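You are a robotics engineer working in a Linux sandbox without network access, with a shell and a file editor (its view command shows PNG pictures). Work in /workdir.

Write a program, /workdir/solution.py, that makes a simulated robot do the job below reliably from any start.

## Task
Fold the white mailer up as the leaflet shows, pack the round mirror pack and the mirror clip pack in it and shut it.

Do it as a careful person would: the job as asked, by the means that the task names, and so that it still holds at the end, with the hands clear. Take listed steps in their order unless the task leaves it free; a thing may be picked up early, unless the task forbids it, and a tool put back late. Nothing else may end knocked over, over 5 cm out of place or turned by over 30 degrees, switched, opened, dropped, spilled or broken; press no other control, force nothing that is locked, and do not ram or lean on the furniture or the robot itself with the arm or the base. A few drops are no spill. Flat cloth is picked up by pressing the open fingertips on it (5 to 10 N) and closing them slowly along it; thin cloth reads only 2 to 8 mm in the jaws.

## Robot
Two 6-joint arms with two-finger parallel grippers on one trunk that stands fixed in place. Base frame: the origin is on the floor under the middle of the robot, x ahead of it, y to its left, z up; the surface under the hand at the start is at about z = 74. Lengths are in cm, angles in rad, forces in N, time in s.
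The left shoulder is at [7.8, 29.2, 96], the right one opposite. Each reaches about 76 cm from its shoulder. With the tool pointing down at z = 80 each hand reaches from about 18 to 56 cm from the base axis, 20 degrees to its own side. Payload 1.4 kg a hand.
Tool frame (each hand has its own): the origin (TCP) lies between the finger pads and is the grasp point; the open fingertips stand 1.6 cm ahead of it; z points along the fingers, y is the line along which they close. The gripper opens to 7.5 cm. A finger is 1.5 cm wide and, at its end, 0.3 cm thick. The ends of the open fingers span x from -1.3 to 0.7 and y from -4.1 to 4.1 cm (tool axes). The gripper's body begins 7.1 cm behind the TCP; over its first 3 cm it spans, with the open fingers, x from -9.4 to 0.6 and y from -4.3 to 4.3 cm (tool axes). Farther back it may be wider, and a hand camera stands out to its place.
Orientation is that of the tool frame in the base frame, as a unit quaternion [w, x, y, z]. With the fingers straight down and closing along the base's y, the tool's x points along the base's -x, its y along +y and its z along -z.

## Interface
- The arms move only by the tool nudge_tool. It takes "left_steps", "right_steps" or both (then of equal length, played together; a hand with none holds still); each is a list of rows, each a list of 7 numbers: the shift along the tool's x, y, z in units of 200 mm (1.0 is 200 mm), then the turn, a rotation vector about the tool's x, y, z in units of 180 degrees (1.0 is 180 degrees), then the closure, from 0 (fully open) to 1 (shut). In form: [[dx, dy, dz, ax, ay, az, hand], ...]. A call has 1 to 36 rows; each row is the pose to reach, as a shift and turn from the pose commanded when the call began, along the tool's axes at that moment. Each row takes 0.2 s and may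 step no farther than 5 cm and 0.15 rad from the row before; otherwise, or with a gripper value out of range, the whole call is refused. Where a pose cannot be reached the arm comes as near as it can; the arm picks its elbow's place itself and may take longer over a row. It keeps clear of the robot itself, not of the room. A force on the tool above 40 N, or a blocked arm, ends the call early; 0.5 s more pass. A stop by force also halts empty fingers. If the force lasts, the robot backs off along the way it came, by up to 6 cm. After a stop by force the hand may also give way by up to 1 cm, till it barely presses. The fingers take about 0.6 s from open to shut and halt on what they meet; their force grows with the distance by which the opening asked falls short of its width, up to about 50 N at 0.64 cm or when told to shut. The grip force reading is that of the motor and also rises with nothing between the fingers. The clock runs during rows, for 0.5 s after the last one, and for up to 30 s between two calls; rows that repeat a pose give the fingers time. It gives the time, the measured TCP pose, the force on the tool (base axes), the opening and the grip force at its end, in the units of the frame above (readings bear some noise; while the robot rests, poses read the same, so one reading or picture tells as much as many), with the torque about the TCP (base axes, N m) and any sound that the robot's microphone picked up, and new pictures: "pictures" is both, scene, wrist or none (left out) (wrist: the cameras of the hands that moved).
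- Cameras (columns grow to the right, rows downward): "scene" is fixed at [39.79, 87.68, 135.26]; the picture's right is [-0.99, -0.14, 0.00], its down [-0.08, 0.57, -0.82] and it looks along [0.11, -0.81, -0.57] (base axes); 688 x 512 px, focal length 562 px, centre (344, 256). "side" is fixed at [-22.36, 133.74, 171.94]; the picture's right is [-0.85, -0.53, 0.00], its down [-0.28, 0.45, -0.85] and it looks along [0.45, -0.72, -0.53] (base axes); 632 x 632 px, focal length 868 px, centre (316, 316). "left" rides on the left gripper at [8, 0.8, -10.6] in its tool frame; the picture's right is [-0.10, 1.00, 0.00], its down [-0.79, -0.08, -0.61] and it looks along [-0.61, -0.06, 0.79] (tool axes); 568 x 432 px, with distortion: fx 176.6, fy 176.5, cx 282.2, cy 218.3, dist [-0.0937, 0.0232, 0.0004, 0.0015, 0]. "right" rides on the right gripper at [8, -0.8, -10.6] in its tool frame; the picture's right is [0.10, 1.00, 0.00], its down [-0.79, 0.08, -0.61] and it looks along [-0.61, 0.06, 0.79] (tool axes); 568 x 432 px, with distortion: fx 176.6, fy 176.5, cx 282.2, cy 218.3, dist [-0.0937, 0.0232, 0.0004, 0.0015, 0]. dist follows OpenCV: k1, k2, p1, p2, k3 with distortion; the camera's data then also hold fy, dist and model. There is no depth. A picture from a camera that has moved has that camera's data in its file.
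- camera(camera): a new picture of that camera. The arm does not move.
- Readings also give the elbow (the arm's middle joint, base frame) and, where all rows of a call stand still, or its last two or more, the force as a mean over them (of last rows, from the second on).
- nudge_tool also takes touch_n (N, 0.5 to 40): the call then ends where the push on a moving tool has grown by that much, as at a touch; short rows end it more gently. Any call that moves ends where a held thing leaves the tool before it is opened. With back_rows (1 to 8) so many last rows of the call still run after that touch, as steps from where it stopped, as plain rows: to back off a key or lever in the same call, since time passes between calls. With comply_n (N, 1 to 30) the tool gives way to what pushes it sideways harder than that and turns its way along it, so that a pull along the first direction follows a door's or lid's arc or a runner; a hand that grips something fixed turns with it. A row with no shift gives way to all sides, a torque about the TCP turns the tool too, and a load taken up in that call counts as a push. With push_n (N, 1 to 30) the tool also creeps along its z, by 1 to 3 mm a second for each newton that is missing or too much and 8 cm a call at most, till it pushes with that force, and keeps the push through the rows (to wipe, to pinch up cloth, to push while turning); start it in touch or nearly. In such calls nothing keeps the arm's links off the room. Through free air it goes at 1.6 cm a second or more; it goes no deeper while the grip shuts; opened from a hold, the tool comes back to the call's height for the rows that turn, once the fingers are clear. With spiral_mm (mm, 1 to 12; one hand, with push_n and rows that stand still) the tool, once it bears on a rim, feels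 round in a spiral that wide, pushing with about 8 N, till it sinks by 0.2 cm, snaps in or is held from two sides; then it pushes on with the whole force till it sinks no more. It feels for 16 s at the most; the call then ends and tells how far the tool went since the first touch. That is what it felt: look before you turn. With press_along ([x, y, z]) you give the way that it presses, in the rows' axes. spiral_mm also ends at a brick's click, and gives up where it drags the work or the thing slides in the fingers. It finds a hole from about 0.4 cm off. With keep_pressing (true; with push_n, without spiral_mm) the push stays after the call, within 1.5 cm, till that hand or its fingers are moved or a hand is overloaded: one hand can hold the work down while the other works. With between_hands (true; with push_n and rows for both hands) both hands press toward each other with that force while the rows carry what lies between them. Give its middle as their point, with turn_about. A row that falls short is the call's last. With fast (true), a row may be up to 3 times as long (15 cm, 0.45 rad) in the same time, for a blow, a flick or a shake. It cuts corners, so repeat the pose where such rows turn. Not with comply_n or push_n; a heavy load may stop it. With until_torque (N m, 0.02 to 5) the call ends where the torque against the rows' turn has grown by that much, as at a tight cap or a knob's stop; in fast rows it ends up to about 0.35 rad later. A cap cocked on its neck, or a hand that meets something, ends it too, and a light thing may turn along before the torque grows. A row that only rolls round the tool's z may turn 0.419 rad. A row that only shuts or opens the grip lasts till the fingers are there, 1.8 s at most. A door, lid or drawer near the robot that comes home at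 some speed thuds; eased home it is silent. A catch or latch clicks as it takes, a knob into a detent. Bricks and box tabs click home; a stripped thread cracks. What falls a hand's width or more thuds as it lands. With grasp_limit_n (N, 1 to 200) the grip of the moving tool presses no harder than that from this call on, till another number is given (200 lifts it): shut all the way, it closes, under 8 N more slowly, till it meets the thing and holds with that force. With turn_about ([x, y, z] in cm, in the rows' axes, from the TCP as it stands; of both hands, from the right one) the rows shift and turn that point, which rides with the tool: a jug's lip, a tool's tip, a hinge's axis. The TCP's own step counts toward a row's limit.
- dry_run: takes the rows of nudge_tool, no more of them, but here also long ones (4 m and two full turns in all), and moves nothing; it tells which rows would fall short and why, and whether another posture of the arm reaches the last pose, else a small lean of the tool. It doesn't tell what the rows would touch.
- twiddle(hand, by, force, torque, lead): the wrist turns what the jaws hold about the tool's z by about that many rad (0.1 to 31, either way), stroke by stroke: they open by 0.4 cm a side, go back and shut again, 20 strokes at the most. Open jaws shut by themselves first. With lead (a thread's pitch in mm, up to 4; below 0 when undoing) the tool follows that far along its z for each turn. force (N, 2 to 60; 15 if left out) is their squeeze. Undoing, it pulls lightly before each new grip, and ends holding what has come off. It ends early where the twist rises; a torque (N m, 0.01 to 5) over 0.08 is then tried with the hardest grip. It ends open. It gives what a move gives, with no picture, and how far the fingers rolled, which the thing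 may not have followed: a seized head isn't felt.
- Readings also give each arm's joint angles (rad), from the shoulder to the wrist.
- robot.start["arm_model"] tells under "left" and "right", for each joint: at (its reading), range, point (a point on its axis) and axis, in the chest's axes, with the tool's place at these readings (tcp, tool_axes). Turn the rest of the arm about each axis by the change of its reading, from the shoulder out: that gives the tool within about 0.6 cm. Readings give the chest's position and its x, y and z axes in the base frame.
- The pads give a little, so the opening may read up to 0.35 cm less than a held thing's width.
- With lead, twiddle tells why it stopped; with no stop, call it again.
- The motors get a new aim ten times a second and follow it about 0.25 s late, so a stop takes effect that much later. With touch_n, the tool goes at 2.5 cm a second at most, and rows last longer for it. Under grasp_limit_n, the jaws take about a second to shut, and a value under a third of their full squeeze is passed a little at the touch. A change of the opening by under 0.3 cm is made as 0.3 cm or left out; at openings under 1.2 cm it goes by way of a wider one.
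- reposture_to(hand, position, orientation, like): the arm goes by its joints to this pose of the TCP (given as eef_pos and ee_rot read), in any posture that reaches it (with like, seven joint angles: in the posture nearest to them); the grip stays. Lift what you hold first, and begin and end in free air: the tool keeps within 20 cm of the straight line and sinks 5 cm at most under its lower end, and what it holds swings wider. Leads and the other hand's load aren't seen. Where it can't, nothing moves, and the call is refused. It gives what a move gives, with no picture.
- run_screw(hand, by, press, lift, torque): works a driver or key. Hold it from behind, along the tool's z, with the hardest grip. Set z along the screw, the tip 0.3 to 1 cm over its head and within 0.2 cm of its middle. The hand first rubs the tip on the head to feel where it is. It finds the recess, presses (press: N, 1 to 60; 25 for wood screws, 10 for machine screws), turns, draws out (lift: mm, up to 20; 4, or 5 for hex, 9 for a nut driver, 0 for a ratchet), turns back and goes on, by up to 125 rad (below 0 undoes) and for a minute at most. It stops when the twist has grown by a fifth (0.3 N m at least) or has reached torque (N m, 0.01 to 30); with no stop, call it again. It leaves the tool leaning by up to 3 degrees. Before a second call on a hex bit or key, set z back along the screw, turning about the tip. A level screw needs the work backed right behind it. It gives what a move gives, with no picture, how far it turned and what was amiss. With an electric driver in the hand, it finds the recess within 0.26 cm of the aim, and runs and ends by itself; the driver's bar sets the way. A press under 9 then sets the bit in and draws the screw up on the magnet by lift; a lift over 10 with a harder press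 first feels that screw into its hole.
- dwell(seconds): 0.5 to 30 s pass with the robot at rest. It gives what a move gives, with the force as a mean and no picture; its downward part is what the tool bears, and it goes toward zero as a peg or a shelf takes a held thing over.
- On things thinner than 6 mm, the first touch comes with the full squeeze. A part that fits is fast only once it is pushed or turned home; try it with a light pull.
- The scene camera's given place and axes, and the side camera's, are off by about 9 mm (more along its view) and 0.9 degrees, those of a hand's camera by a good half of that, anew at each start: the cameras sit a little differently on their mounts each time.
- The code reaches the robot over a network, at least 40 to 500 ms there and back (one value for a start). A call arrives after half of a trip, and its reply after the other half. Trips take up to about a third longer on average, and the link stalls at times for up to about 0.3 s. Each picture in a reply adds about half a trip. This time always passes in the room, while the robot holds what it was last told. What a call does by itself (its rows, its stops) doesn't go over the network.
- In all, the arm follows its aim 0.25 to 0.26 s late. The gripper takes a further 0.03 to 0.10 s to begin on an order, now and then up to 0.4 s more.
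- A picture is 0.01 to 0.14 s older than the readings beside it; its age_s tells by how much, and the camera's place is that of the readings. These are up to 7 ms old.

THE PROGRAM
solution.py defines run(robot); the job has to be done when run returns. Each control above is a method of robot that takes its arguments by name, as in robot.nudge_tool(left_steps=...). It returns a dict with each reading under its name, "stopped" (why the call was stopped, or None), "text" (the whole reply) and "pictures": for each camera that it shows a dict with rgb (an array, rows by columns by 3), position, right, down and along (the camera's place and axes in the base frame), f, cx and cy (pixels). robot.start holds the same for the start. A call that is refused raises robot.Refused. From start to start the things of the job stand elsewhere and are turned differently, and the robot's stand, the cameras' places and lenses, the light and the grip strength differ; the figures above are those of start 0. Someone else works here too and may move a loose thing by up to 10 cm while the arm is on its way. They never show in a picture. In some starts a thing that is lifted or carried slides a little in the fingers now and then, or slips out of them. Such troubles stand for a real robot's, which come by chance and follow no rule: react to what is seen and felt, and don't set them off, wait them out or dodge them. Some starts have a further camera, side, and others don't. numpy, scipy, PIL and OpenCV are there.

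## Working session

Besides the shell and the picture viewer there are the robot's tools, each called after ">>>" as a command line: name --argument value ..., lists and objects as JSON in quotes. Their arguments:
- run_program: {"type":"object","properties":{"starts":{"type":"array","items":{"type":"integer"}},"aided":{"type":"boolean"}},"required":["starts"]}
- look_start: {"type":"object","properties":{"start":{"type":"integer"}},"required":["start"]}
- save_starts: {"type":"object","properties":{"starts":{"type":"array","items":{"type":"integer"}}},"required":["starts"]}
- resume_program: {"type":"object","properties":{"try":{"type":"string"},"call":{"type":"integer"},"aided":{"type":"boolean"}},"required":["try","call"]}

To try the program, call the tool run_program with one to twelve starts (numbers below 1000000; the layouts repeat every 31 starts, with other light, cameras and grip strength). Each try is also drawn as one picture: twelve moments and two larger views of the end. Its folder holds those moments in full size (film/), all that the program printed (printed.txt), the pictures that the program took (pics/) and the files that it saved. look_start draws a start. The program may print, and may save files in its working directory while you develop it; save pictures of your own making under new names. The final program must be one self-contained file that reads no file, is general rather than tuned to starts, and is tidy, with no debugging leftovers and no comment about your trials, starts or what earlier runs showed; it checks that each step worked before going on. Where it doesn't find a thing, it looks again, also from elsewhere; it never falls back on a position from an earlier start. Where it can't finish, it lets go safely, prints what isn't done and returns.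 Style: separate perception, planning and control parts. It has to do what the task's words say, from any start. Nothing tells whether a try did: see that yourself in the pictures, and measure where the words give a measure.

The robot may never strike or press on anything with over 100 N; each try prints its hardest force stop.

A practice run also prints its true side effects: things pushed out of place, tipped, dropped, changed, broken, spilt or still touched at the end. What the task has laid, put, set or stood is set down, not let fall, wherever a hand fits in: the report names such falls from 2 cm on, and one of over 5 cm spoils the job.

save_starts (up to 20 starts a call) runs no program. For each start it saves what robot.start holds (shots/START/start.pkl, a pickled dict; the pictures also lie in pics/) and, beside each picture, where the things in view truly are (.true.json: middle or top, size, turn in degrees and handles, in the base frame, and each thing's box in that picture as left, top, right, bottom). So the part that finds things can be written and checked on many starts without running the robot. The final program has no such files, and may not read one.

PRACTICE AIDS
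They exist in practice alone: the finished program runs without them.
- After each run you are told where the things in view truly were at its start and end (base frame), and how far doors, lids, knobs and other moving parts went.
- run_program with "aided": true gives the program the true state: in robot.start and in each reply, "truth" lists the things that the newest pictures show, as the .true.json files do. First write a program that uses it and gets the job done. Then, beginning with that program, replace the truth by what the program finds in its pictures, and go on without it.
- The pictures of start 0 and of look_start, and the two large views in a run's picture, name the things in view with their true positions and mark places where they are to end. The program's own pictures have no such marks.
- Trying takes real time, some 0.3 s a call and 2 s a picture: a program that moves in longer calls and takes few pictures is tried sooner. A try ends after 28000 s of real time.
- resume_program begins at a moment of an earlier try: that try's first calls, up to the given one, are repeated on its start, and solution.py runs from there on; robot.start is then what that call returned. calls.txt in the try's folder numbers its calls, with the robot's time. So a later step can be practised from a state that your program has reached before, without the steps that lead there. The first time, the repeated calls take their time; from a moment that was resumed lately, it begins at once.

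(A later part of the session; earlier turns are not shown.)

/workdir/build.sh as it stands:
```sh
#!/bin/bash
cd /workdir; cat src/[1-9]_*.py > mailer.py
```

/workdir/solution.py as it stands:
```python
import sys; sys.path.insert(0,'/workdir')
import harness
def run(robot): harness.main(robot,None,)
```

```bash
cd /workdir && cat src/5_job.py; cat harness.py; cat sm.py
```

```text
# ======================================================================================
# The job
# ======================================================================================

# A skill gets the hands, the mailer as its side sees it and the number of earlier tries.
# The outcome gives the angles at which the creases are expected to come to rest.
Step = namedtuple('Step', 'name station side skill outcome')
MOST_TRIES = 6
SIDE_WALL = {f'left {panel}': 90 for panel in ('outer', 'top', 'inner', 'front ear', 'back ear')}


def wall_steps(mailer, edge):
    """The front and the back wall can be overfolded only while their ears stand out."""
    if mailer['back'] < 10 and mailer['left wing'] < 11:
        yield Step('lifting a wing', 'back', 'left', lambda w, m, n: lift_flap(w, WING_FLAP, n), {'left wing': 16})
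    if mailer['back'] < 74:
        yield Step('raising the back wall', 'back', 'left', lambda w, m, n: raise_back_wall(w, m, 158),
                   {'back': 83, 'lid': -27, 'left wing': 15, 'left back ear': -41, 'right back ear': -41})
    if mailer['front'] < 7 and not front_overhangs(edge):
        yield Step('lifting the front wall', 'front', 'left', lambda w, m, n: lift_flap(w, FRONT_FLAP, n), {'front': 11})
    if mailer['front'] < 76:
        yield Step('raising the front wall', 'front' if front_overhangs(edge) else 'sweep', 'left',
                   lambda w, m, n: raise_front_wall(w, m, 155 + 3 * n), {'front': 90, 'left front ear': -42, 'right front ear': -42})
    if mailer['front'] > 89:
        yield Step('easing the front wall', 'tray', 'left', lambda w, m, n: ease_front_wall(w, 79 - 3 * n), {'front': 84})


def tray_steps(mailer, edge, latched, tries):
    """The steps still needed to make a tray of the blank, in the leaflet's order."""
    open_sides = [side for side in HANDS if side not in latched]
    if not any(tries[f'folding the {name}'] and mailer[name] > 40 for name in CREASES if name.endswith('ear')):
        yield from wall_steps(mailer, edge)
    for side in open_sides:
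        for wall in ('front', 'back'):
            if mailer[f'{side} {wall} ear'] < 70 and mailer[f'{side} outer'] < 20:
                yield Step(f'folding the {side} {wall} ear', 'tray', side,
                           lambda w, m, n, wall=wall: fold_ear(w, m, wall, 135 + 4 * n), {f'left {wall} ear': 84})
    for side in open_sides:
        if mailer[f'{side} outer'] + bend_of(mailer.for_side(side)) < 6:
            yield Step(f'lifting the {side} wall', 'tray', side, lambda w, m, n: lift_flap(w, INNER_FLAP, n),
                       {'left inner': 13})
        for wall in ('back', 'front'):
            if not latched and mailer[wall] < 87 and tries[f'righting the {wall} wall'] <= tries[f'closing the {side} wall']:
                yield Step(f'righting the {wall} wall', 'tray', side, lambda w, m, n, wall=wall: right_wall(w, m, wall), {wall: 90})
        yield Step(f'closing the {side} wall', 'tray', side, lambda w, m, n, side=side: close_side_wall(w, m) and latched.add(side),
                   {'front': 89, 'back': 89, **SIDE_WALL})
    if not tries['pressing the side walls home']:
        yield Step('pressing the side walls home', 'tray', 'left', lambda w, m, n: press_side_walls(w, HANDS), {})


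def lid_steps(mailer):
    """The steps still needed to shut the packed tray."""
    if rise_of(mailer) < 6:
        return
    for side in HANDS:
        if mailer[f'{side} wing'] < 42:
            yield Step(f'creasing the {side} wing', 'lid flaps', side,
                       lambda w, m, n: crease_by_handle(w, wing_crease(m), 12, 4), {'left wing': 57, 'lid': -20})
        if mailer[f'{side} wing'] < 88:
            yield Step(f'folding the {side} wing', 'lid flaps', side,
                       lambda w, m, n: flatten_wing(w, m, 172 + 2 * n), {'left wing': 97, 'lid': -17})
    if mailer['tuck'] < 42:
        yield Step('creasing the tuck flap', 'tuck', 'left',
                   lambda w, m, n: crease_by_handle(w, tuck_crease(m, 92), 40, 20), {'tuck': 54})
    if rise_of(mailer) > 82:
        yield Step('lowering the lid', 'shut', 'left', lambda w, m, n: lower_lid(w, m, 47 - 6 * n), {'lid': 16, 'back': 91})
    yield Step('shutting the lid', 'shut' if rise_of(mailer) > 60 else 'half shut', 'left', lambda w, m, n: shut_lid(w, m, 124 + 2 * n),
               {'lid': 91, 'back': 91, 'tuck': 89})


class Job:
    def __init__(self, robot):
        self.motion = Motion(robot)
        self.first_views = [self.motion.view(name, robot.start['pictures'][name]) for name in HANDS]
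        self.table, self.edge, self.mailer = TABLE, 0, None
        self.packs = {}                 # where each pack was last seen
        self.latched = set()            # the sides whose tabs have clicked home
        self.tries = Counter()
        self.stages = [('finding the mailer', self.survey), ('making room', self.make_room),
                       ('folding the tray', self.fold_tray), ('packing', self.pack), ('shutting the lid', self.shut)]

    def run(self):
        try:
            while self.stages:
                self.stages[0][1]()
                self.stages.pop(0)
            print('The mailer is folded, packed and shut.')
        except (GiveUp, Trouble) as reason:
            print(f'Gave up ({reason}). Not done: {", ".join(name for name, _ in self.stages)}.')
            self.back_out()

    # ---- Moving about and looking ----------------------------------------------------------

    def on_table(self, side='left'):
        return Work(self.motion, planar(0, 0, 0, self.table), side == 'right')

    def at_mailer(self, side='left'):
        return Work(self.motion, self.mailer.frame, side == 'right')

    def stand_by(self, *offset):
        x, y = np.clip(self.mailer.frame[:2, 3], (34, -8), (44, 8))
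        waypoint = STANDBY.but(*offset)
        Work(self.motion, planar(x, y, 0, self.table)).move(waypoint, waypoint.but(0, -2 * waypoint.p[1], 0), hold=2)

    def back_out(self):
        """Lets go of the card, draws the hands straight back and lifts them."""
        for name, hand in self.motion.hands.items():
            work = self.on_table(name)
            hand.stay()
            try:
                work.move(Waypoint(opening=max(hand.opening, 3) if hand.opening > 0.1 else 0), hold=3)
                if work.tip('left')[2] < 15 or work.aim('left')[2, 2] > -0.7:
                    work.move(by(*(-7 * work.aim('left')[:3, 2]), speed=1.5))
                work.move(by(0, 0, max(0.1, 15 - work.tip('left')[2])))
                self.motion.anchor(name)
            except Trouble as trouble:
                print(f'The {name} hand could not back out: {trouble}')

    def attempt(self, name, action):
        """Runs an action, counts the try, and backs out of it if it goes wrong; tells whether it ran through."""
        if self.tries[name] >= MOST_TRIES:
            raise GiveUp(f'{name} failed {MOST_TRIES} times')
        self.tries[name] += 1
        try:
            action()
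            return True
        except Trouble as trouble:
            print(f'Trouble with {name}: {trouble}')
            self.back_out()
            return False

    def look(self, outcome=None):
        """Brings the mailer's place and angles up to date."""
        for offset in (ZERO, (0, 3, 7), (-2, -3, 3)):
            self.stand_by(*offset)
            for name in HANDS:
                self.motion.anchor(name)
            if self.observe([self.motion.view(name) for name in HANDS], outcome or {}):
                return
        raise GiveUp('the mailer is lost from sight')

    def observe(self, views, outcome):
        fixed = {crease: angle for side in self.latched for crease, angle in for_side(SIDE_WALL, side).items()}
        if len(self.latched) == 2:
            fixed['front'] = 89
        for view in views:
            view.table_edge = self.edge
        seen = track(views, self.mailer.folded(fixed), outcome, fixed)
        self.mailer = seen or self.mailer
        return seen is not None

    # ---- Finding the mailer --------------------------------------------------------------------

    def survey(self):
        """Finds the flat blank, calibrates the arms on it and finds the table's edge."""
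        hands, views = self.motion.hands, self.first_views
        for _ in range(4):
            postures = {name: hand.q for name, hand in hands.items()}
            self.on_table().move(ASIDE, ASIDE.but(0, -2 * ASIDE.p[1], 0))
            blank = guess_blank(views)
            sightings = self.calibration_tour(blank) if blank else []
            if len(sightings) > len(CALIBRATION_TOUR) + 2:
                self.mailer, misses = calibrate({name: hand.arm for name, hand in hands.items()}, sightings, blank)
                if max(misses[-1], np.percentile(misses, 75)) < 0.5:
                    for name, view in zip(HANDS, views):
                        view.camera = hands[name].arm.camera(postures[name])
                    self.table, self.edge = self.mailer.frame[2, 3], find_table_edge(views, self.mailer)
                    return
            self.on_table().move(OVERVIEW, OVERVIEW.but(0, -2 * OVERVIEW.p[1], 0), hold=2)
            views = [self.motion.view(name) for name in HANDS]
        raise GiveUp('the flat mailer was not found')

    def calibration_tour(self, blank):
        """Each hand looks at the flat blank from several poses; a last look shows whether it has stayed put."""
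        sightings = []
        centre = planar(*np.clip(blank.frame[:2, 3], (36, -2), (39, 5)), 0, self.table)
        for name, tour in (('left', CALIBRATION_TOUR), ('right', CALIBRATION_TOUR), ('left', CALIBRATION_TOUR[:1])):
            work = Work(self.motion, centre, name == 'right')
            for waypoint in tour:
                if work.reaches('left', [waypoint]):
                    work.move(waypoint, hold=3)
                    camera = sight_blank(self.motion.view(name), blank)
                    if camera is not None:
                        sightings.append((name, self.motion.hands[name].q, camera))
            self.on_table(name).move(ASIDE)
        return sightings

    # ---- The packs -----------------------------------------------------------------------------

    def side_for(self, pack):
        y = self.packs[pack][1, 3]
        return 'left' if y > 8 else 'right' if y < -8 else pack.hand

    def see_pack(self, pack, views):
        sighting = find_pack(views, pack, self.mailer)
        if sighting is not None:
            self.packs[pack] = sighting.frame
        return sighting is not None

    def search_pack(self, pack):
        for side in (pack.hand, OTHER[pack.hand]):
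            for waypoint in SEARCH_TOUR:
                self.on_table(side).move(waypoint, hold=2)
                found = self.see_pack(pack, [self.motion.view(side)])
                if found:
                    break
            self.on_table(side).move(ASIDE)
            if found:
                return
        raise GiveUp(f'the {pack.name} was not found')

    def take(self, pack):
        """Hovers over a pack until it is seen where it was expected, and grasps it.

        Gives the side, the pack's yaw as the jaws hold it and the tool's axes, as that side sees them."""
        for _ in range(4):
            side = self.side_for(pack)
            work, before = self.on_table(side), self.packs[pack]
            p, yaw, R = choose_grasp(work, pack, before)
            work.move([hovering(p, R).but(0, 0, 5), hovering(p, R)], hold=2)
            if not self.see_pack(pack, [self.motion.view(side)]):
                work.move(by(0, 0, 6))
                self.search_pack(pack)
            elif gap(before, self.packs[pack])[0] < 1.5:
                p, yaw, R = choose_grasp(work, pack, self.packs[pack])
                work.move(hovering(p, R))
                grasp_pack(work, pack, p, R)
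                return side, yaw, R
        raise Trouble(f'the {pack.name} keeps moving')

    def carry(self, pack, goal, height):
        """Brings a pack to a frame and looks at it there."""
        side, yaw, R = self.take(pack)
        work = self.on_table(side)
        seat = work.local(goal)
        carry_pack(work, pack, seat[:3, 3], turn(UP, wrap(heading_of(seat) + 70, 180) - 70 - yaw) @ R, height)
        self.packs[pack] = goal
        seen = self.see_pack(pack, [self.motion.view(side)])
        work.move([by(0, 0, 5), ASIDE])
        if not seen:
            self.search_pack(pack)

    def park(self, pack, taken):
        side = self.side_for(pack)
        self.on_table(side).move(ASIDE, hold=2)
        ground = free_ground([self.motion.view(side)], self.table, self.edge)
        spot = parking_spot(ground, taken, self.packs[pack][:2, 3], self.motion.hands[side].arm.points[1])
        if spot is None:
            raise GiveUp(f'there is no free place for the {pack.name}')
        self.carry(pack, planar(*spot, -20 * SIGN[side], self.table), 2)

    def make_room(self):
        """Moves the packs out of the area in which the mailer will be folded."""
        stations = plan_stations(self.edge)
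        taken = work_area([self.mailer.frame] + [stations[name].frame(self.table) for name in ('back', 'front', 'tray')])
        wider = cv2.dilate(taken.astype(np.uint8), np.ones((7, 7), np.uint8)) > 0
        for pack in PACKS:
            self.search_pack(pack)
            while taken[cell_of(self.packs[pack][:2, 3])]:
                self.attempt(f'moving the {pack.name} aside', lambda: self.park(pack, wider))

    def pack(self):
        for pack in PACKS:
            set_down = False
            while not (set_down and is_packed(pack, self.packs[pack], self.mailer)):
                self.bring_to('tray')
                self.search_pack(pack)
                self.on_table(OTHER[self.side_for(pack)]).move(ASIDE)
                seat = self.mailer.frame @ planar(*PACK_SEATS[pack.name], 90, CARD)
                set_down = self.attempt(f'packing the {pack.name}', lambda: self.carry(pack, seat, 10))
                self.look()

    # ---- The mailer ----------------------------------------------------------------------------

    def bring_to(self, name):
        station = plan_stations(self.edge)[name]
        frame = station.frame(self.table)
        while not station.holds(self.mailer):
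            if self.mailer['front'] > 60:
                self.on_table('right').move(ASIDE)
                self.attempt(f'moving the mailer for {name}', lambda: tow(self.at_mailer(), frame))
            else:
                self.attempt(f'moving the mailer for {name}', lambda: drag(self.at_mailer(), self.mailer, frame))
            self.mailer = Mailer(frame, self.mailer.angles)
            self.look()
        self.tries[f'moving the mailer for {name}'] = 0

    def work_through(self, steps):
        """Does the first step that the mailer's state calls for and looks again, until none is left."""
        self.look()
        while (step := next(steps(), None)) is not None:
            self.bring_to(step.station)
            again = self.tries[step.name]
            self.attempt(step.name, lambda: step.skill(self.at_mailer(step.side), self.mailer.for_side(step.side), again))
            self.look(for_side(step.outcome, step.side))

    def fold_tray(self):
        self.work_through(lambda: tray_steps(self.mailer, self.edge, self.latched, self.tries))

    def shut(self):
        self.work_through(lambda: lid_steps(self.mailer))


def run(robot):
    Job(robot).run()
"""dev harness: logs, truth override, dataset, resume"""
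import sys; sys.path.insert(0,'/workdir')
import mailer as M
from mailer import *
import pickle,time,traceback,builtins
NAMES={'front wall':'front','back wall':'back','lid':'lid','tuck flap':'tuck'}
for s_ in HANDS:
    for a,b in (('front ear','front ear'),('back ear','back ear'),('lid wing','wing'),('outer wall','outer'),('wall top','top'),('inner wall','inner')): NAMES[f'{s_} {a}']=f'{s_} {b}'
PIV={'left outer':(0,10.83),'right outer':(0,-10.83),'front':(-6.65,0),'back':(6.65,0)}
SH={c:''.join(w[0] for w in c.split()) for c in CREASES}; SH.update({'left top':'lt','right top':'rt','tuck':'tk'})
def show(m,fresh=CREASES): return '(%.1f %.1f %.1f) '%(*m.frame[:2,3],heading_of(m.frame))+' '.join(f'{SH[c]}={m[c]:.0f}' for c in fresh if fresh is not CREASES or abs(m[c])>1.5)
def changed(a,b): return [c for c in CREASES if abs(a[c]-b[c])>2.5]
class Rec:
    def __init__(s,robot): s.robot=robot; s.start=robot.start; s.Refused=robot.Refused; s.n=0; s.truth={}; s.pics={}; s.last=robot.start; s.seen(robot.start); s.f=open('log.txt','w')
    def log(s,*a):
        np.set_printoptions(precision=2,suppress=True,linewidth=200); s.f.write(f'[{s.n} {s.last["t"]:.0f}] '+' '.join(map(str,a))+'\n'); s.f.flush()
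    def seen(s,r):
        for x in r.get('truth') or []: s.truth[NAMES.get(x['name'].replace('white mailer ',''),x['name'])]=x
        s.pics.update(r.get('pictures') or {})
    def __getattr__(s,k):
        if k.startswith('__'): raise AttributeError(k)
        def f(**a):
            s.n+=1
            try: r=getattr(s.robot,k)(**a)
            except s.Refused as e: s.log('REFUSED',k,e); raise
            if 't' in r and 'left_eef_pos' in r: s.last=r
            s.seen(r)
            for l in r['text'].splitlines():
                if l.startswith('heard') or 'reach' in l or 'left the' in l: s.log('  !',l[:200])
            if r.get('stopped'): s.log('  STOP',r['stopped'][:200])
            return r
        return f
class Dev(Job):
    use_truth=False; stop_at=None; verbose=None; deep=None; current=''; inside=False; steps=999; cams=('side','scene')
    def __init__(s,robot,state=None,**opt):
        s.rec=Rec(robot); s.aided=bool(robot.start.get('truth')); s.true=None; s.k=0; s.__dict__.update(opt); M.print=lambda *a:(s.rec.log('PRINT',*a),builtins.print(*a))
        if state is None: super().__init__(s.rec)
        else:
            d=pickle.load(open(state,'rb')); s.motion=Motion.__new__(Motion); s.motion.__dict__.update(d.pop('motion')); s.motion.robot=s.rec; [h.__dict__.setdefault('anchored',True) for h in s.motion.hands.values()]; s.rec.n=d.pop('n'); st=d.pop('stages'); s.latched=set(opt.get('latched',())); s.__dict__.update(d); s.stages=[(a,getattr(s,b)) for a,b in st]
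        s.log=s.rec.log
    def mark(s,tag=''):
        d={k:v for k,v in s.__dict__.items() if k not in('rec','log','first_views','motion','stages','use_truth','stop_at','verbose','deep','steps','aided','cams','no_look')}; d['motion']={k:v for k,v in s.motion.__dict__.items() if k!='robot'}
        d['stages']=[(a,b.__name__) for a,b in s.stages]; d['n']=s.rec.n; pickle.dump(d,open(f'm{s.rec.n}.pkl','wb'))
    def truth(s,cams=None,outcome={}):
        if not s.aided: return None
        for c in (s.cams if cams is None else cams):
            if c in s.rec.start['pictures'] or c=='scene' or s.__dict__.get('has_side'): s.rec.camera(camera=c)
        t=s.rec.truth; m=t.get('white mailer'); old=s.true
        if m is None: return old
        A=[(0,0)]+[v for k,v in PIV.items() if k in t]; P=[m['centre'][:2]]+[t[k]['pivot'][:2] for k in PIV if k in t]; a=np.radians(m['yaw']+90); A=np.array(A); P=np.array(P)
        if len(A)>2: a0=A-A.mean(0); p0=P-P.mean(0); a=np.arctan2((a0[:,0]*p0[:,1]-a0[:,1]*p0[:,0]).sum(),(a0*p0).sum())
        a=np.degrees(a); c=P.mean(0)-turn(UP,a)[:2,:2]@A.mean(0); ang={c_:(t[c_]['now'] if c_ in t else outcome.get(c_,old[c_] if old else 0.)) for c_ in CREASES}
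        fresh=[c_ for c_ in CREASES if c_ in t]; Rm=turn(UP,a)
        def slope(k): v=Rm.T@np.array(t[k]['axis'])*SIGN[k.split()[0]]; return v
        for wall,sg in (('front',-1),('back',1)):
            ks=[k for k in (f'left {wall} ear',f'right {wall} ear') if k in t]
            if wall not in t and ks: v=slope(ks[0]); ang[wall]=np.degrees(np.arctan2(sg*v[2],v[0])); fresh.append(wall)
        ks=[k for k in ('left wing','right wing') if k in t]
        if 'lid' not in t and ks: v=slope(ks[0]); ang['lid']=wrap(np.degrees(np.arctan2(v[2],v[0]))-ang['back']); fresh.append('lid')
        s.true=Mailer(s.__dict__.get('C',np.eye(4))@planar(*c,a,74),ang); s.tilt=m['tilt']; s.fresh=fresh; return s.true
    def record(s,kind,views,**extra):
        s.k+=1; V=[dict(picture={**v.picture,'rgb':cv2.imencode('.png',v.picture['rgb'])[1]},camera=v.camera.copy(),solids=v.solids) for v in views]; extra['edge']=s.edge
        pickle.dump(dict(kind=kind,views=V,true=s.true,fresh=getattr(s,'fresh',[]),mailer=s.mailer,**extra),open(f'{kind}{s.rec.n:04d}.pkl','wb'))
    def survey(s):
        s.has_side='side' in s.rec.start['pictures']; t0=time.time(); super().survey(); s.rec.truth={}; t=s.truth(); s.C=s.mailer.frame@inverse(t.frame) if t else np.eye(4); s.log('SURVEY',show(s.mailer),'z %.2f edge %.1f'%(s.table,s.edge),'true',t and show(t),'%.0fs'%(time.time()-t0)); s.mark()
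    def observe(s,views,outcome):
        t=s.truth(outcome=outcome); s.record('look',views,outcome=outcome); before=s.mailer; t0=time.time()
        ok=super().observe(views,outcome); m=s.mailer; o=[show(m,changed(before,m)) if ok else 'LOST']
        if t:
            E=inverse(t.frame)@m.frame; bad=[f'{SH[c]}={t[c]:.0f}' for c in s.fresh if abs(m[c]-t[c])>4.5 and c[-3:] not in('top','ner')]+[f'{h[0]}bend={b:.0f}' for h in HANDS for a,b in [[x[h+' top']+x[h+' inner'] for x in (m,t)]] if abs(a-b)>5 and h+' top' in s.fresh]
            if np.linalg.norm(E[:2,3])>0.35 or abs(heading_of(E))>1: bad.append('off(%.1f %.1f %.1f)'%(*E[:2,3],heading_of(E)))
            if s.tilt: bad.append('TILT %d'%s.tilt)
            if bad: o+=['| TRUE',*bad]
        s.log('  ',*o,'%.0fs'%(time.time()-t0) if time.time()-t0>6 else ''); s.mark(); return ok
    def look(s,*a,**k):
        if s.steps<=0 and s.__dict__.get('no_look'): raise SystemExit
        s.rec.truth={}; super().look(*a,**k)
    def attempt(s,name,action):
        if s.stop_at and s.stop_at in name: raise SystemExit
        s.steps-=1; s.current=name
        if s.steps<0: raise SystemExit
        s.log('==',name,s.tries[name] or ''); s.inside=True; r=super().attempt(name,action); s.inside=False; return r
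    def see_pack(s,pack,views):
        s.record('pack',views,pack=pack,truth=s.rec.truth.get(pack.name)); r=super().see_pack(pack,views); t=s.rec.truth.get(pack.name)
        s.log('  pack',pack.name[:6],*((s.packs[pack][:3,3],round(heading_of(s.packs[pack])%180)) if r else ('NOT SEEN',)),*(('true',apply(s.C,t['centre']),t['yaw']%180,t['tilt']) if t else ())); return r
_init=View.__init__
def init(s,picture,camera,solids): _init(s,picture,camera,solids); s.picture=picture; s.solids=solids
View.__init__=init
_cal=M.calibrate
def cal(arms,sightings,blank):
    r=_cal(arms,sightings,blank); JOB[0].log('calibration',len(sightings),'median %.2f p75 %.2f max %.2f last %.2f'%(np.median(r[1]),np.percentile(r[1],75),max(r[1]),r[1][-1])); return r
M.calibrate=cal
_move=Work.move
def move(s,left=None,right=None,hold=1,grip=None):
    try: _move(s,left,right,hold,grip)
    finally:
        j=JOB[0] if JOB else None
        if j and j.verbose and j.verbose in j.current and j.inside:
            o=[]
            for role,r in zip(HANDS,(left,right)):
                if r is not None:
                    h=s.hands[role]; F=(s.flip@inverse(s.frame))[:3,:3]@np.array(j.rec.last[h.name+'_wrist_force']); tip=s.tip(role); rot=np.degrees(to_rotvec(s.local(h.pose)[:3,:3]@s.aim(role)[:3,:3].T))
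                    o+=[role[0],tip.round(1),'err',(tip-apply(s.aim(role),TIP)).round(1),*(('rot',rot.round()) if np.abs(rot).max()>1.5 else ()),'F',F.round(),'o',h.opening]
            if j.deep:
                keep=j.true; j.rec.truth={}; t=j.truth(j.deep); o+=['>>',show(t,[c for c in j.fresh if abs(t[c]-keep[c])>0.5])[0 if gap(t.frame,keep.frame)[0]>0.15 or gap(t.frame,keep.frame)[1]>0.01 else show(t,[]).index(')')+1:]]
            j.log('    .',*o)
Work.move=move; JOB=[]
def load(path):
    d=pickle.load(open(path,'rb')); d['V']=lambda: [View({**v['picture'],'rgb':cv2.imdecode(v['picture']['rgb'],1)},v['camera'].copy(),v['solids']) for v in d['views']]; return d
def main(robot,state=None,**opt):
    j=Dev(robot,state,**opt); JOB.append(j)
    try: j.run()
    except SystemExit: pass
    except Exception: j.log(traceback.format_exc()); raise
    j.log('END')
import sys,re,glob
# compact log: step -> result
for run in sys.argv[1:]:
  for d in sorted(glob.glob(f'/workdir/runs/{run}*')):
    out=[]
    for l in open(d+'/log.txt'):
        m=re.match(r'\[(\d+) (\d+)\] (.*)',l.rstrip())
        if not m: out.append(l.rstrip()[:150]); continue
        t=m[3].strip()
        if t.startswith('pack ') and 'NOT' not in t or t.startswith('! stopped'): continue
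        t=t.replace('the ','').replace('mirror ','').replace('; commanded pose is now measured one','').replace('! heard: click, click','CLICK').replace('stopped in ','').replace('lfe=90 lbe=90 lo=90 lt=90 li=90','L').replace('rfe=90 rbe=90 ro=90 rt=90 ri=90','R').replace('moving mailer for','mv').replace('(readings are from after stop)','')
        t=re.sub(r'\((-?\d+\.\d) (-?\d+\.\d) (-?\d+\.\d)\)',lambda k:'(%.0f %.0f %.0f)'%tuple(map(float,k.groups())) if not t[:k.start()].endswith('off') else k[0],t)
        out.append(f'\n{m[1]} '+t[3:] if t.startswith('==') else t[:160])
    print('#####',d[14:],' '.join(out).replace(' \n',' ; '))
```

```bash
cd /workdir && ./build.sh && cp mailer.py solution.py
```

```text
(no output)
```

>>> run_program --starts '[38,39,51,61]'

```text
start 38: the program ran to its end; ended at 1452 s after 460 calls; force stops 0; side effects: none; picture: runs/090_start38/film.png
truly, at the start (base frame, cm): white mailer middle [29.2, 18.0, 74.1], turned -105.0 degrees; round mirror pack middle [32.4, 49.8, 75.0], turned 67.0 degrees; white mailer inside top [29.6, 17.9, 74.3], turned -105.0 degrees; mirror clip pack middle [39.0, -17.5, 75.0], turned -149.0 degrees; white mailer left inner wall middle [34.9, 38.7, 74.1], turned to 0.0 degrees (shut 90.0, open 0.0); white mailer left front ear middle [23.2, 33.6, 74.1], turned to -0.0 degrees (shut 90.0, open 0.0); white mailer left wall top middle [33.9, 35.2, 74.1], turned to 0.0 degrees (shut 90.0, open 0.0); white mailer left outer wall middle [32.9, 31.7, 74.1], turned to 0.0 degrees (shut 90.0, open 0.0); white mailer right inner wall middle [23.6, -2.8, 74.1], turned to 0.0 degrees (shut 90.0, open 0.0); white mailer right wall top middle [24.6, 0.7, 74.1], turned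 to 0.0 degrees (shut 90.0, open 0.0); white mailer right back ear middle [35.3, 2.4, 74.1], turned to 0.0 degrees (shut 90.0, open 0.0); white mailer right lid wing middle [45.3, 1.0, 74.1], turned to 0.0 degrees (shut 90.0, open 0.0); checked cloth middle [59.3, 67.5, 76.1], its own corners [[70.7, 69.9, 74.1], [63.0, 59.9, 74.1], [55.0, 66.3, 77.1], [57.7, 80.7, 74.1]], 27% lying open; white mailer right outer wall middle [25.5, 4.2, 74.1], turned to 0.0 degrees (shut 90.0, open 0.0)
truly, at the end (base frame, cm): white mailer middle [38.5, -3.4, 74.1], turned -2.0 degrees; round mirror pack middle [33.5, -3.1, 75.3], turned 90.0 degrees; white mailer inside top [38.5, -3.0, 74.3], turned -2.0 degrees; mirror clip pack middle [42.1, -3.4, 75.3], turned -2.0 degrees; white mailer front wall middle [38.3, -10.1, 77.5], turned to 89.3 degrees (shut 90.0, open 0.0); white mailer back wall middle [38.6, 3.2, 77.5], turned to 91.1 degrees (shut 90.0, open 0.0); white mailer tuck flap middle [38.3, -9.8, 77.4], turned to 88.7 degrees (shut 90.0, open 0.0); white mailer left front ear middle [27.8, -6.8, 77.4], turned to 89.6 degrees (shut 90.0, open 0.0); white mailer left back ear middle [28.1, 0.5, 77.3], turned to 89.6 degrees (shut 90.0, open 0.0); white mailer left wall top middle [27.9, -3.1, 80.8], turned to 90.7 degrees (shut 90.0, open 0.0); white mailer lid middle [38.5, -3.4, 80.6], turned to 90.9 degrees (shut 90.0, open 0.0); white mailer left lid wing middle [29.3, -3.1, 78.1], turned to 101.9 degrees (shut 90.0, open 0.0); white mailer left inner wall middle [28.3, -3.1, 77.5], turned to 88.7 degrees (shut 90.0, open 0.0); white mailer left outer wall middle [27.6, -3.1, 77.5], turned to 89.6 degrees (shut 90.0, open 0.0); white mailer right front ear middle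 [48.9, -7.4, 77.4], turned to 89.6 degrees (shut 90.0, open 0.0); white mailer right back ear middle [49.1, -0.1, 77.3], turned to 89.6 degrees (shut 90.0, open 0.0)
truly, parts that move: white mailer left inner wall turns from 90 (shut) to 0 (open) degrees: 0 at the start, -0.1 to 109.8 on the way, 88.7 at the end; white mailer left front ear turns from 90 (shut) to 0 (open) degrees: -0 at the start, -71.9 to 135.3 on the way, 89.6 at the end; white mailer left wall top turns from 90 (shut) to 0 (open) degrees: 0 at the start, -1.2 to 98.9 on the way, 90.7 at the end; white mailer left outer wall turns from 90 (shut) to 0 (open) degrees: 0 at the start, -0.1 to 90.1 on the way, 89.6 at the end; white mailer right inner wall turns from 90 (shut) to 0 (open) degrees: 0 at the start, -0.1 to 111.2 on the way, 88.5 at the end; white mailer right wall top turns from 90 (shut) to 0 (open) degrees: 0 at the start, -1 to 99.5 on the way, 90.9 at the end; white mailer right back ear turns from 90 (shut) to 0 (open) degrees: 0 at the start, -73.9 to 135.9 on the way, 89.6 at the end; white mailer right lid wing turns from 90 (shut) to 0 (open) degrees: 0 at the start, -1.6 to 167 on the way, 99.9 at the end
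The mailer is folded, packed and shut.

start 39: the program ran to its end; ended at 1638 s after 536 calls; force stops 0; side effects: none; picture: runs/090_start39/film.png
truly, at the start (base frame, cm): white mailer middle [46.3, 6.8, 74.1], turned -51.0 degrees; round mirror pack middle [48.7, 37.5, 75.0], turned -66.0 degrees; white mailer inside top [46.6, 7.1, 74.3], turned -51.0 degrees; mirror clip pack middle [47.0, -31.8, 75.0], turned 175.0 degrees; white mailer front wall middle [38.5, 0.6, 74.1], turned to 0.0 degrees (shut 90.0, open 0.0); white mailer right front ear middle [47.0, -9.9, 74.1], turned to -0.0 degrees (shut 90.0, open 0.0); white mailer left front ear middle [30.1, 11.2, 74.1], turned to -0.0 degrees (shut 90.0, open 0.0); white mailer left outer wall middle [37.4, 17.9, 74.1], turned to 0.0 degrees (shut 90.0, open 0.0); white mailer left wall top middle [35.1, 20.8, 74.1], turned to 0.0 degrees (shut 90.0, open 0.0); white mailer left inner wall middle [32.8, 23.6, 74.1], turned to 0.0 degrees (shut 90.0, open 0.0); white mailer right outer wall middle [55.2, -4.3, 74.1], turned to 0.0 degrees (shut 90.0, open 0.0); white mailer left back ear middle [45.6, 23.5, 74.1], turned to 0.0 degrees (shut 90.0, open 0.0); white mailer right wall top middle [57.5, -7.1, 74.1], turned to 0.0 degrees (shut 90.0, open 0.0); white mailer right inner wall middle [59.7, -10.0, 74.1], turned to 0.0 degrees (shut 90.0, open 0.0); white mailer back wall middle [54.1, 13.1, 74.1], turned to -0.0 degrees (shut 90.0, open 0.0); white mailer right back ear middle [62.4, 2.5, 74.1], turned to 0.0 degrees (shut 90.0, open 0.0)
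truly, at the end (base frame, cm): white mailer middle [38.3, -2.7, 74.1], turned 1.0 degrees; round mirror pack middle [33.8, -2.6, 75.3], turned 1.0 degrees; white mailer inside top [38.3, -2.3, 74.3], turned 1.0 degrees; mirror clip pack middle [41.3, -2.3, 75.3], turned -1.0 degrees; white mailer back wall middle [38.2, 3.9, 77.5], turned to 90.5 degrees (shut 90.0, open 0.0); white mailer front wall middle [38.4, -9.4, 77.5], turned to 89.6 degrees (shut 90.0, open 0.0); white mailer tuck flap middle [38.4, -9.1, 77.4], turned to 88.1 degrees (shut 90.0, open 0.0); white mailer left back ear middle [27.7, 0.8, 77.3], turned to 89.6 degrees (shut 90.0, open 0.0); white mailer left front ear middle [27.8, -6.5, 77.4], turned to 89.6 degrees (shut 90.0, open 0.0); white mailer left wall top middle [27.8, -2.9, 80.8], turned to 91.4 degrees (shut 90.0, open 0.0); white mailer lid middle [38.3, -2.6, 80.6], turned to 91.5 degrees (shut 90.0, open 0.0); white mailer left lid wing middle [28.9, -2.8, 78.1], turned to 97.5 degrees (shut 90.0, open 0.0); white mailer left inner wall middle [28.2, -2.8, 77.5], turned to 88.0 degrees (shut 90.0, open 0.0); white mailer left outer wall middle [27.4, -2.9, 77.5], turned to 89.6 degrees (shut 90.0, open 0.0); white mailer right back ear middle [48.8, 1.1, 77.3], turned to 89.6 degrees (shut 90.0, open 0.0); white mailer right front ear middle [48.9, -6.2, 77.4], turned to 89.6 degrees (shut 90.0, open 0.0)
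truly, parts that move: white mailer front wall turns from 90 (shut) to 0 (open) degrees: 0 at the start, 0 to 158.5 on the way, 89.6 at the end; white mailer right front ear turns from 90 (shut) to 0 (open) degrees: -0 at the start, -69.6 to 137.7 on the way, 89.6 at the end; white mailer left front ear turns from 90 (shut) to 0 (open) degrees: -0 at the start, -69.6 to 144.8 on the way, 89.6 at the end; white mailer left outer wall turns from 90 (shut) to 0 (open) degrees: 0 at the start, -0.1 to 90.4 on the way, 89.6 at the end; white mailer left wall top turns from 90 (shut) to 0 (open) degrees: 0 at the start, -1.3 to 99.1 on the way, 91.4 at the end; white mailer left inner wall turns from 90 (shut) to 0 (open) degrees: 0 at the start, -0.1 to 109.5 on the way, 88 at the end; white mailer right outer wall turns from 90 (shut) to 0 (open) degrees: 0 at the start, -0.1 to 90.4 on the way, 89.6 at the end; white mailer left back ear turns from 90 (shut) to 0 (open) degrees: 0 at the start, -72.5 to 139.9 on the way, 89.6 at the end
The mailer is folded, packed and shut.

start 51: the program ran to its end; ended at 1104 s after 349 calls; force stops 1, the hardest at 40 N; side effects: none; picture: runs/090_start51/film.png
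truly, at the start (base frame, cm): white mailer middle [39.7, 22.3, 74.1], turned -55.0 degrees; round mirror pack middle [35.0, 51.2, 75.0], turned -180.0 degrees; white mailer inside top [40.0, 22.6, 74.3], turned -55.0 degrees; mirror clip pack middle [43.4, -19.6, 75.0], turned -35.0 degrees; white mailer left wall top middle [29.3, 36.9, 74.1], turned to 0.0 degrees (shut 90.0, open 0.0); white mailer left outer wall middle [31.4, 33.9, 74.1], turned to 0.0 degrees (shut 90.0, open 0.0); white mailer left inner wall middle [27.2, 39.9, 74.1], turned to 0.0 degrees (shut 90.0, open 0.0); white mailer left back ear middle [39.9, 39.0, 74.1], turned to 0.0 degrees (shut 90.0, open 0.0); white mailer left front ear middle [23.8, 27.6, 74.1], turned to -0.0 degrees (shut 90.0, open 0.0); white mailer left lid wing middle [48.9, 43.9, 74.1], turned to 0.0 degrees (shut 90.0, open 0.0); white mailer back wall middle [47.8, 28.1, 74.1], turned to -0.0 degrees (shut 90.0, open 0.0); white mailer front wall middle [31.5, 16.5, 74.1], turned to 0.0 degrees (shut 90.0, open 0.0); white mailer lid middle [55.8, 33.8, 74.1], turned to 0.0 degrees (shut 90.0, open 0.0); white mailer right outer wall middle [47.9, 10.7, 74.1], turned to 0.0 degrees (shut 90.0, open 0.0); white mailer right back ear middle [55.5, 17.0, 74.1], turned to 0.0 degrees (shut 90.0, open 0.0); white mailer tuck flap middle [63.6, 39.3, 74.1], turned to -0.0 degrees (shut 90.0, open 0.0)
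truly, at the end (base frame, cm): white mailer middle [39.5, -0.3, 74.1], turned -91.0 degrees; round mirror pack middle [35.0, 51.2, 75.0], turned -180.0 degrees; white mailer inside top [39.9, -0.4, 74.3], turned -91.0 degrees; mirror clip pack middle [35.7, -43.8, 75.0], turned 19.0 degrees; white mailer left wall top middle [39.7, 10.2, 80.8], turned to 91.8 degrees (shut 90.0, open 0.0); white mailer right inner wall middle [39.1, -19.5, 77.3], turned to 73.6 degrees (shut 90.0, open 0.0); white mailer right front ear middle [35.6, -11.7, 77.3], turned to 72.8 degrees (shut 90.0, open 0.0); white mailer left front ear middle [36.1, 10.2, 77.3], turned to 89.6 degrees (shut 90.0, open 0.0); white mailer left lid wing middle [49.3, 11.6, 86.9], turned to 15.9 degrees (shut 90.0, open 0.0); white mailer left outer wall middle [39.7, 10.5, 77.5], turned to 89.6 degrees (shut 90.0, open 0.0); white mailer left inner wall middle [39.7, 9.8, 77.5], turned to 87.6 degrees (shut 90.0, open 0.0); white mailer right lid wing middle [49.4, -12.8, 86.6], turned to -1.2 degrees (shut 90.0, open 0.0); white mailer right wall top middle [39.1, -18.2, 74.2], turned to 0.2 degrees (shut 90.0, open 0.0); white mailer right outer wall middle [39.2, -14.5, 74.1], turned to 0.0 degrees (shut 90.0, open 0.0); white mailer right back ear middle [43.1, -11.5, 77.4], turned to 78.5 degrees (shut 90.0, open 0.0); white mailer left back ear middle [43.5, 10.1, 77.4], turned to 89.6 degrees (shut 90.0, open 0.0)
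truly, parts that move: white mailer left wall top turns from 90 (shut) to 0 (open) degrees: 0 at the start, -0.8 to 99.3 on the way, 91.8 at the end; white mailer left outer wall turns from 90 (shut) to 0 (open) degrees: 0 at the start, -0.1 to 90.3 on the way, 89.6 at the end; white mailer left inner wall turns from 90 (shut) to 0 (open) degrees: 0 at the start, -0.1 to 110.5 on the way, 87.6 at the end; white mailer left back ear turns from 90 (shut) to 0 (open) degrees: 0 at the start, -71.7 to 142.9 on the way, 89.6 at the end; white mailer left front ear turns from 90 (shut) to 0 (open) degrees: -0 at the start, -63.9 to 136.9 on the way, 89.6 at the end; white mailer left lid wing turns from 90 (shut) to 0 (open) degrees: 0 at the start, 0 to 45 on the way, 15.9 at the end; white mailer back wall turns from 90 (shut) to 0 (open) degrees: -0 at the start, -0.2 to 159.1 on the way, 88.6 at the end; white mailer front wall turns from 90 (shut) to 0 (open) degrees: 0 at the start, 0 to 156.7 on the way, 91.1 at the end
Trouble with closing the right wall: stopped in row 1 (right hand): the force on the tool passed its limit at 40 N (the readings are from after the stop)
Gave up (closing the right wall failed 6 times). Not done: folding the tray, packing, shutting the lid.

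start 61: the program ran to its end; ended at 1273 s after 420 calls; force stops 0; side effects: none; picture: runs/090_start61/film.png
truly, at the start (base frame, cm): white mailer middle [46.3, 18.4, 74.1], turned -63.0 degrees; round mirror pack middle [49.8, 46.9, 75.0], turned 85.0 degrees; white mailer inside top [46.7, 18.6, 74.3], turned -63.0 degrees; mirror clip pack middle [55.6, -23.0, 75.0], turned 138.0 degrees; white mailer left inner wall middle [36.4, 37.5, 74.1], turned to 0.0 degrees (shut 90.0, open 0.0); white mailer left wall top middle [38.1, 34.3, 74.1], turned to 0.0 degrees (shut 90.0, open 0.0); white mailer left front ear middle [31.4, 25.8, 74.1], turned to -0.0 degrees (shut 90.0, open 0.0); white mailer left outer wall middle [39.8, 31.0, 74.1], turned to 0.0 degrees (shut 90.0, open 0.0); white mailer left back ear middle [48.9, 34.9, 74.1], turned to 0.0 degrees (shut 90.0, open 0.0)
truly, at the end (base frame, cm): white mailer middle [41.8, -2.6, 74.1], turned -1.0 degrees; round mirror pack middle [36.9, -2.0, 75.3], turned 89.0 degrees; white mailer inside top [41.8, -2.2, 74.3], turned -1.0 degrees; mirror clip pack middle [45.6, -2.3, 75.3], turned -1.0 degrees; white mailer front wall middle [41.7, -9.3, 77.5], turned to 89.2 degrees (shut 90.0, open 0.0); white mailer tuck flap middle [41.7, -8.9, 77.4], turned to 88.7 degrees (shut 90.0, open 0.0); white mailer back wall middle [41.9, 4.0, 77.5], turned to 91.1 degrees (shut 90.0, open 0.0); white mailer left front ear middle [31.3, -6.1, 77.4], turned to 89.6 degrees (shut 90.0, open 0.0); white mailer left back ear middle [31.4, 1.2, 77.3], turned to 89.6 degrees (shut 90.0, open 0.0); white mailer left wall top middle [31.3, -2.4, 80.8], turned to 90.5 degrees (shut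 90.0, open 0.0); white mailer lid middle [41.8, -2.5, 80.6], turned to 90.9 degrees (shut 90.0, open 0.0); white mailer left lid wing middle [32.4, -2.4, 78.1], turned to 96.9 degrees (shut 90.0, open 0.0); white mailer left inner wall middle [31.7, -2.4, 77.5], turned to 88.9 degrees (shut 90.0, open 0.0); white mailer left outer wall middle [31.0, -2.4, 77.5], turned to 89.6 degrees (shut 90.0, open 0.0); white mailer right front ear middle [52.3, -6.4, 77.4], turned to 89.6 degrees (shut 90.0, open 0.0); white mailer right wall top middle [52.4, -2.7, 80.9], turned to 89.3 degrees (shut 90.0, open 0.0)
truly, parts that move: white mailer left inner wall turns from 90 (shut) to 0 (open) degrees: 0 at the start, -0.1 to 110 on the way, 88.9 at the end; white mailer left wall top turns from 90 (shut) to 0 (open) degrees: 0 at the start, -0.8 to 97.6 on the way, 90.5 at the end; white mailer left front ear turns from 90 (shut) to 0 (open) degrees: -0 at the start, -28.3 to 134.6 on the way, 89.6 at the end; white mailer left outer wall turns from 90 (shut) to 0 (open) degrees: 0 at the start, -0.1 to 90.2 on the way, 89.6 at the end; white mailer left back ear turns from 90 (shut) to 0 (open) degrees: 0 at the start, -74.7 to 140.6 on the way, 89.6 at the end; white mailer front wall turns from 90 (shut) to 0 (open) degrees: 0 at the start, 0 to 147.2 on the way, 89.2 at the end; white mailer left lid wing turns from 90 (shut) to 0 (open) degrees: 0 at the start, 0 to 165.8 on the way, 96.9 at the end; white mailer back wall turns from 90 (shut) to 0 (open) degrees: -0 at the start, -0.1 to 160.1 on the way, 91.1 at the end
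The mailer is folded, packed and shut.
```

View /workdir/runs/090_start51/film.png

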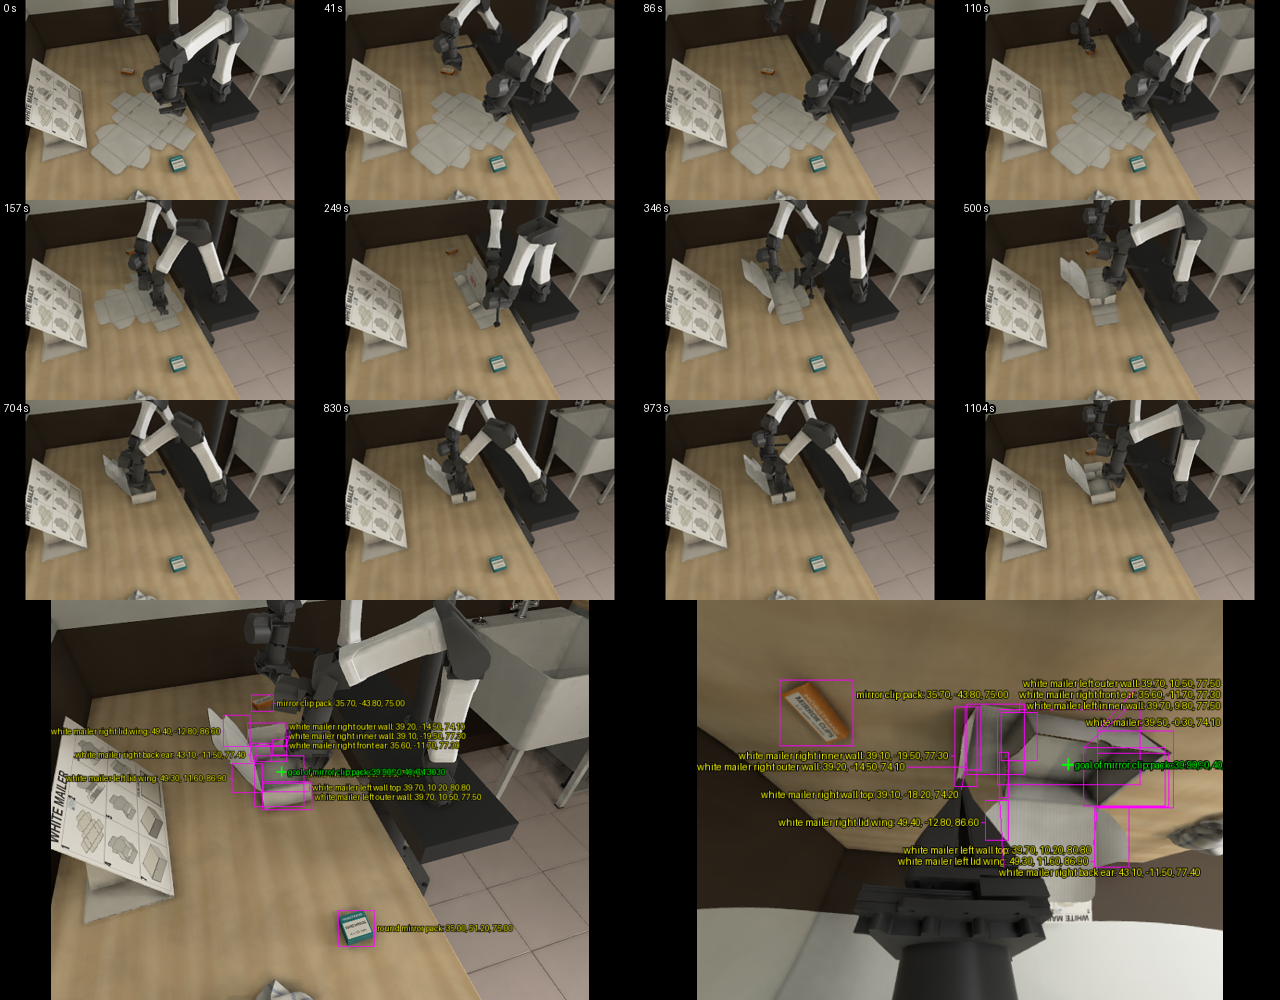

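```bash
cd /workdir && cp solution.py fallback_090.py && ls runs/090_start51 runs/090_start51/pics | head -30; ls runs/090_start51/pics | tail -40 | tr '\n' ' '; tail -130 runs/090_start51/calls.txt | cut -c1-150 | head -70
```

```text
runs/090_start51:
calls.txt
film
film.png
pics
printed.txt
solution.py

runs/090_start51/pics:
000_left.json
000_left.png
000_right.json
000_right.png
000_scene.json
000_scene.png
000_side.json
000_side.png
004_left.json
004_left.png
006_left.json
006_left.png
009_left.json
009_left.png
011_left.json
011_left.png
014_left.json
014_left.png
016_left.json
016_left.png
019_left.json
253_left.json 253_left.png 254_right.json 254_right.png 274_left.json 274_left.png 275_right.json 275_right.png 285_left.json 285_left.png 286_right.json 286_right.png 302_left.json 302_left.png 303_right.json 303_right.png 311_left.json 311_left.png 312_right.json 312_right.png 330_left.json 330_left.png 331_right.json 331_right.png 347_left.json 347_left.png 348_right.json 348_right.png 364_left.json 364_left.png 365_right.json 365_right.png 381_left.json 381_left.png 382_right.json 382_right.png 398_left.json 398_left.png 399_right.json 399_right.png 220 696.4 s nudge_tool
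221 700.5 s nudge_tool
222 704.4 s nudge_tool
223 706.7 s nudge_tool
224 709.4 s nudge_tool
225 713.9 s nudge_tool
226 714.8 s reposture_to
227 715.7 s reposture_to
228 715.9 s camera
229 716.1 s camera
230 718.7 s nudge_tool
231 721.6 s nudge_tool
232 723.3 s nudge_tool
233 729.6 s nudge_tool
234 733.0 s nudge_tool
235 738.7 s dwell
236 742.8 s nudge_tool
237 744.8 s nudge_tool
238 744.9 s camera
239 745.2 s camera
240 752.8 s nudge_tool
241 757.3 s nudge_tool
242 763.5 s nudge_tool
243 765.5 s nudge_tool
244 770.2 s nudge_tool
245 772.4 s nudge_tool
246 773.9 s nudge_tool
247 777.4 s nudge_tool
248 781.3 s nudge_tool
249 785.4 s nudge_tool
250 789.3 s nudge_tool
251 791.6 s nudge_tool
252 794.3 s nudge_tool
253 798.6 s nudge_tool
254 798.8 s camera
255 799.1 s camera
256 807.4 s nudge_tool
257 814.2 s nudge_tool
258 829.8 s dwell
259 833.7 s nudge_tool
260 836.2 s nudge_tool
261 840.6 s nudge_tool
262 840.7 s camera
263 841.0 s camera
264 849.3 s nudge_tool
265 853.0 s nudge_tool
266 858.3 s nudge_tool
267 860.4 s nudge_tool
268 864.8 s nudge_tool
269 866.9 s nudge_tool
270 867.9 s nudge_tool
271 869.4 s nudge_tool
272 871.3 s nudge_tool
273 872.7 s nudge_tool
274 873.6 s reposture_to
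275 875.1 s nudge_tool
276 877.0 s nudge_tool
277 878.5 s nudge_tool
278 879.4 s reposture_to
279 883.7 s nudge_tool
280 883.9 s camera
281 884.1 s camera
282 892.6 s nudge_tool
283 896.4 s nudge_tool
284 901.5 s nudge_tool
285 903.6 s nudge_tool
286 908.0 s nudge_tool
287 910.1 s nudge_tool
288 911.6 s nudge_tool
289 915.1 s nudge_tool
```

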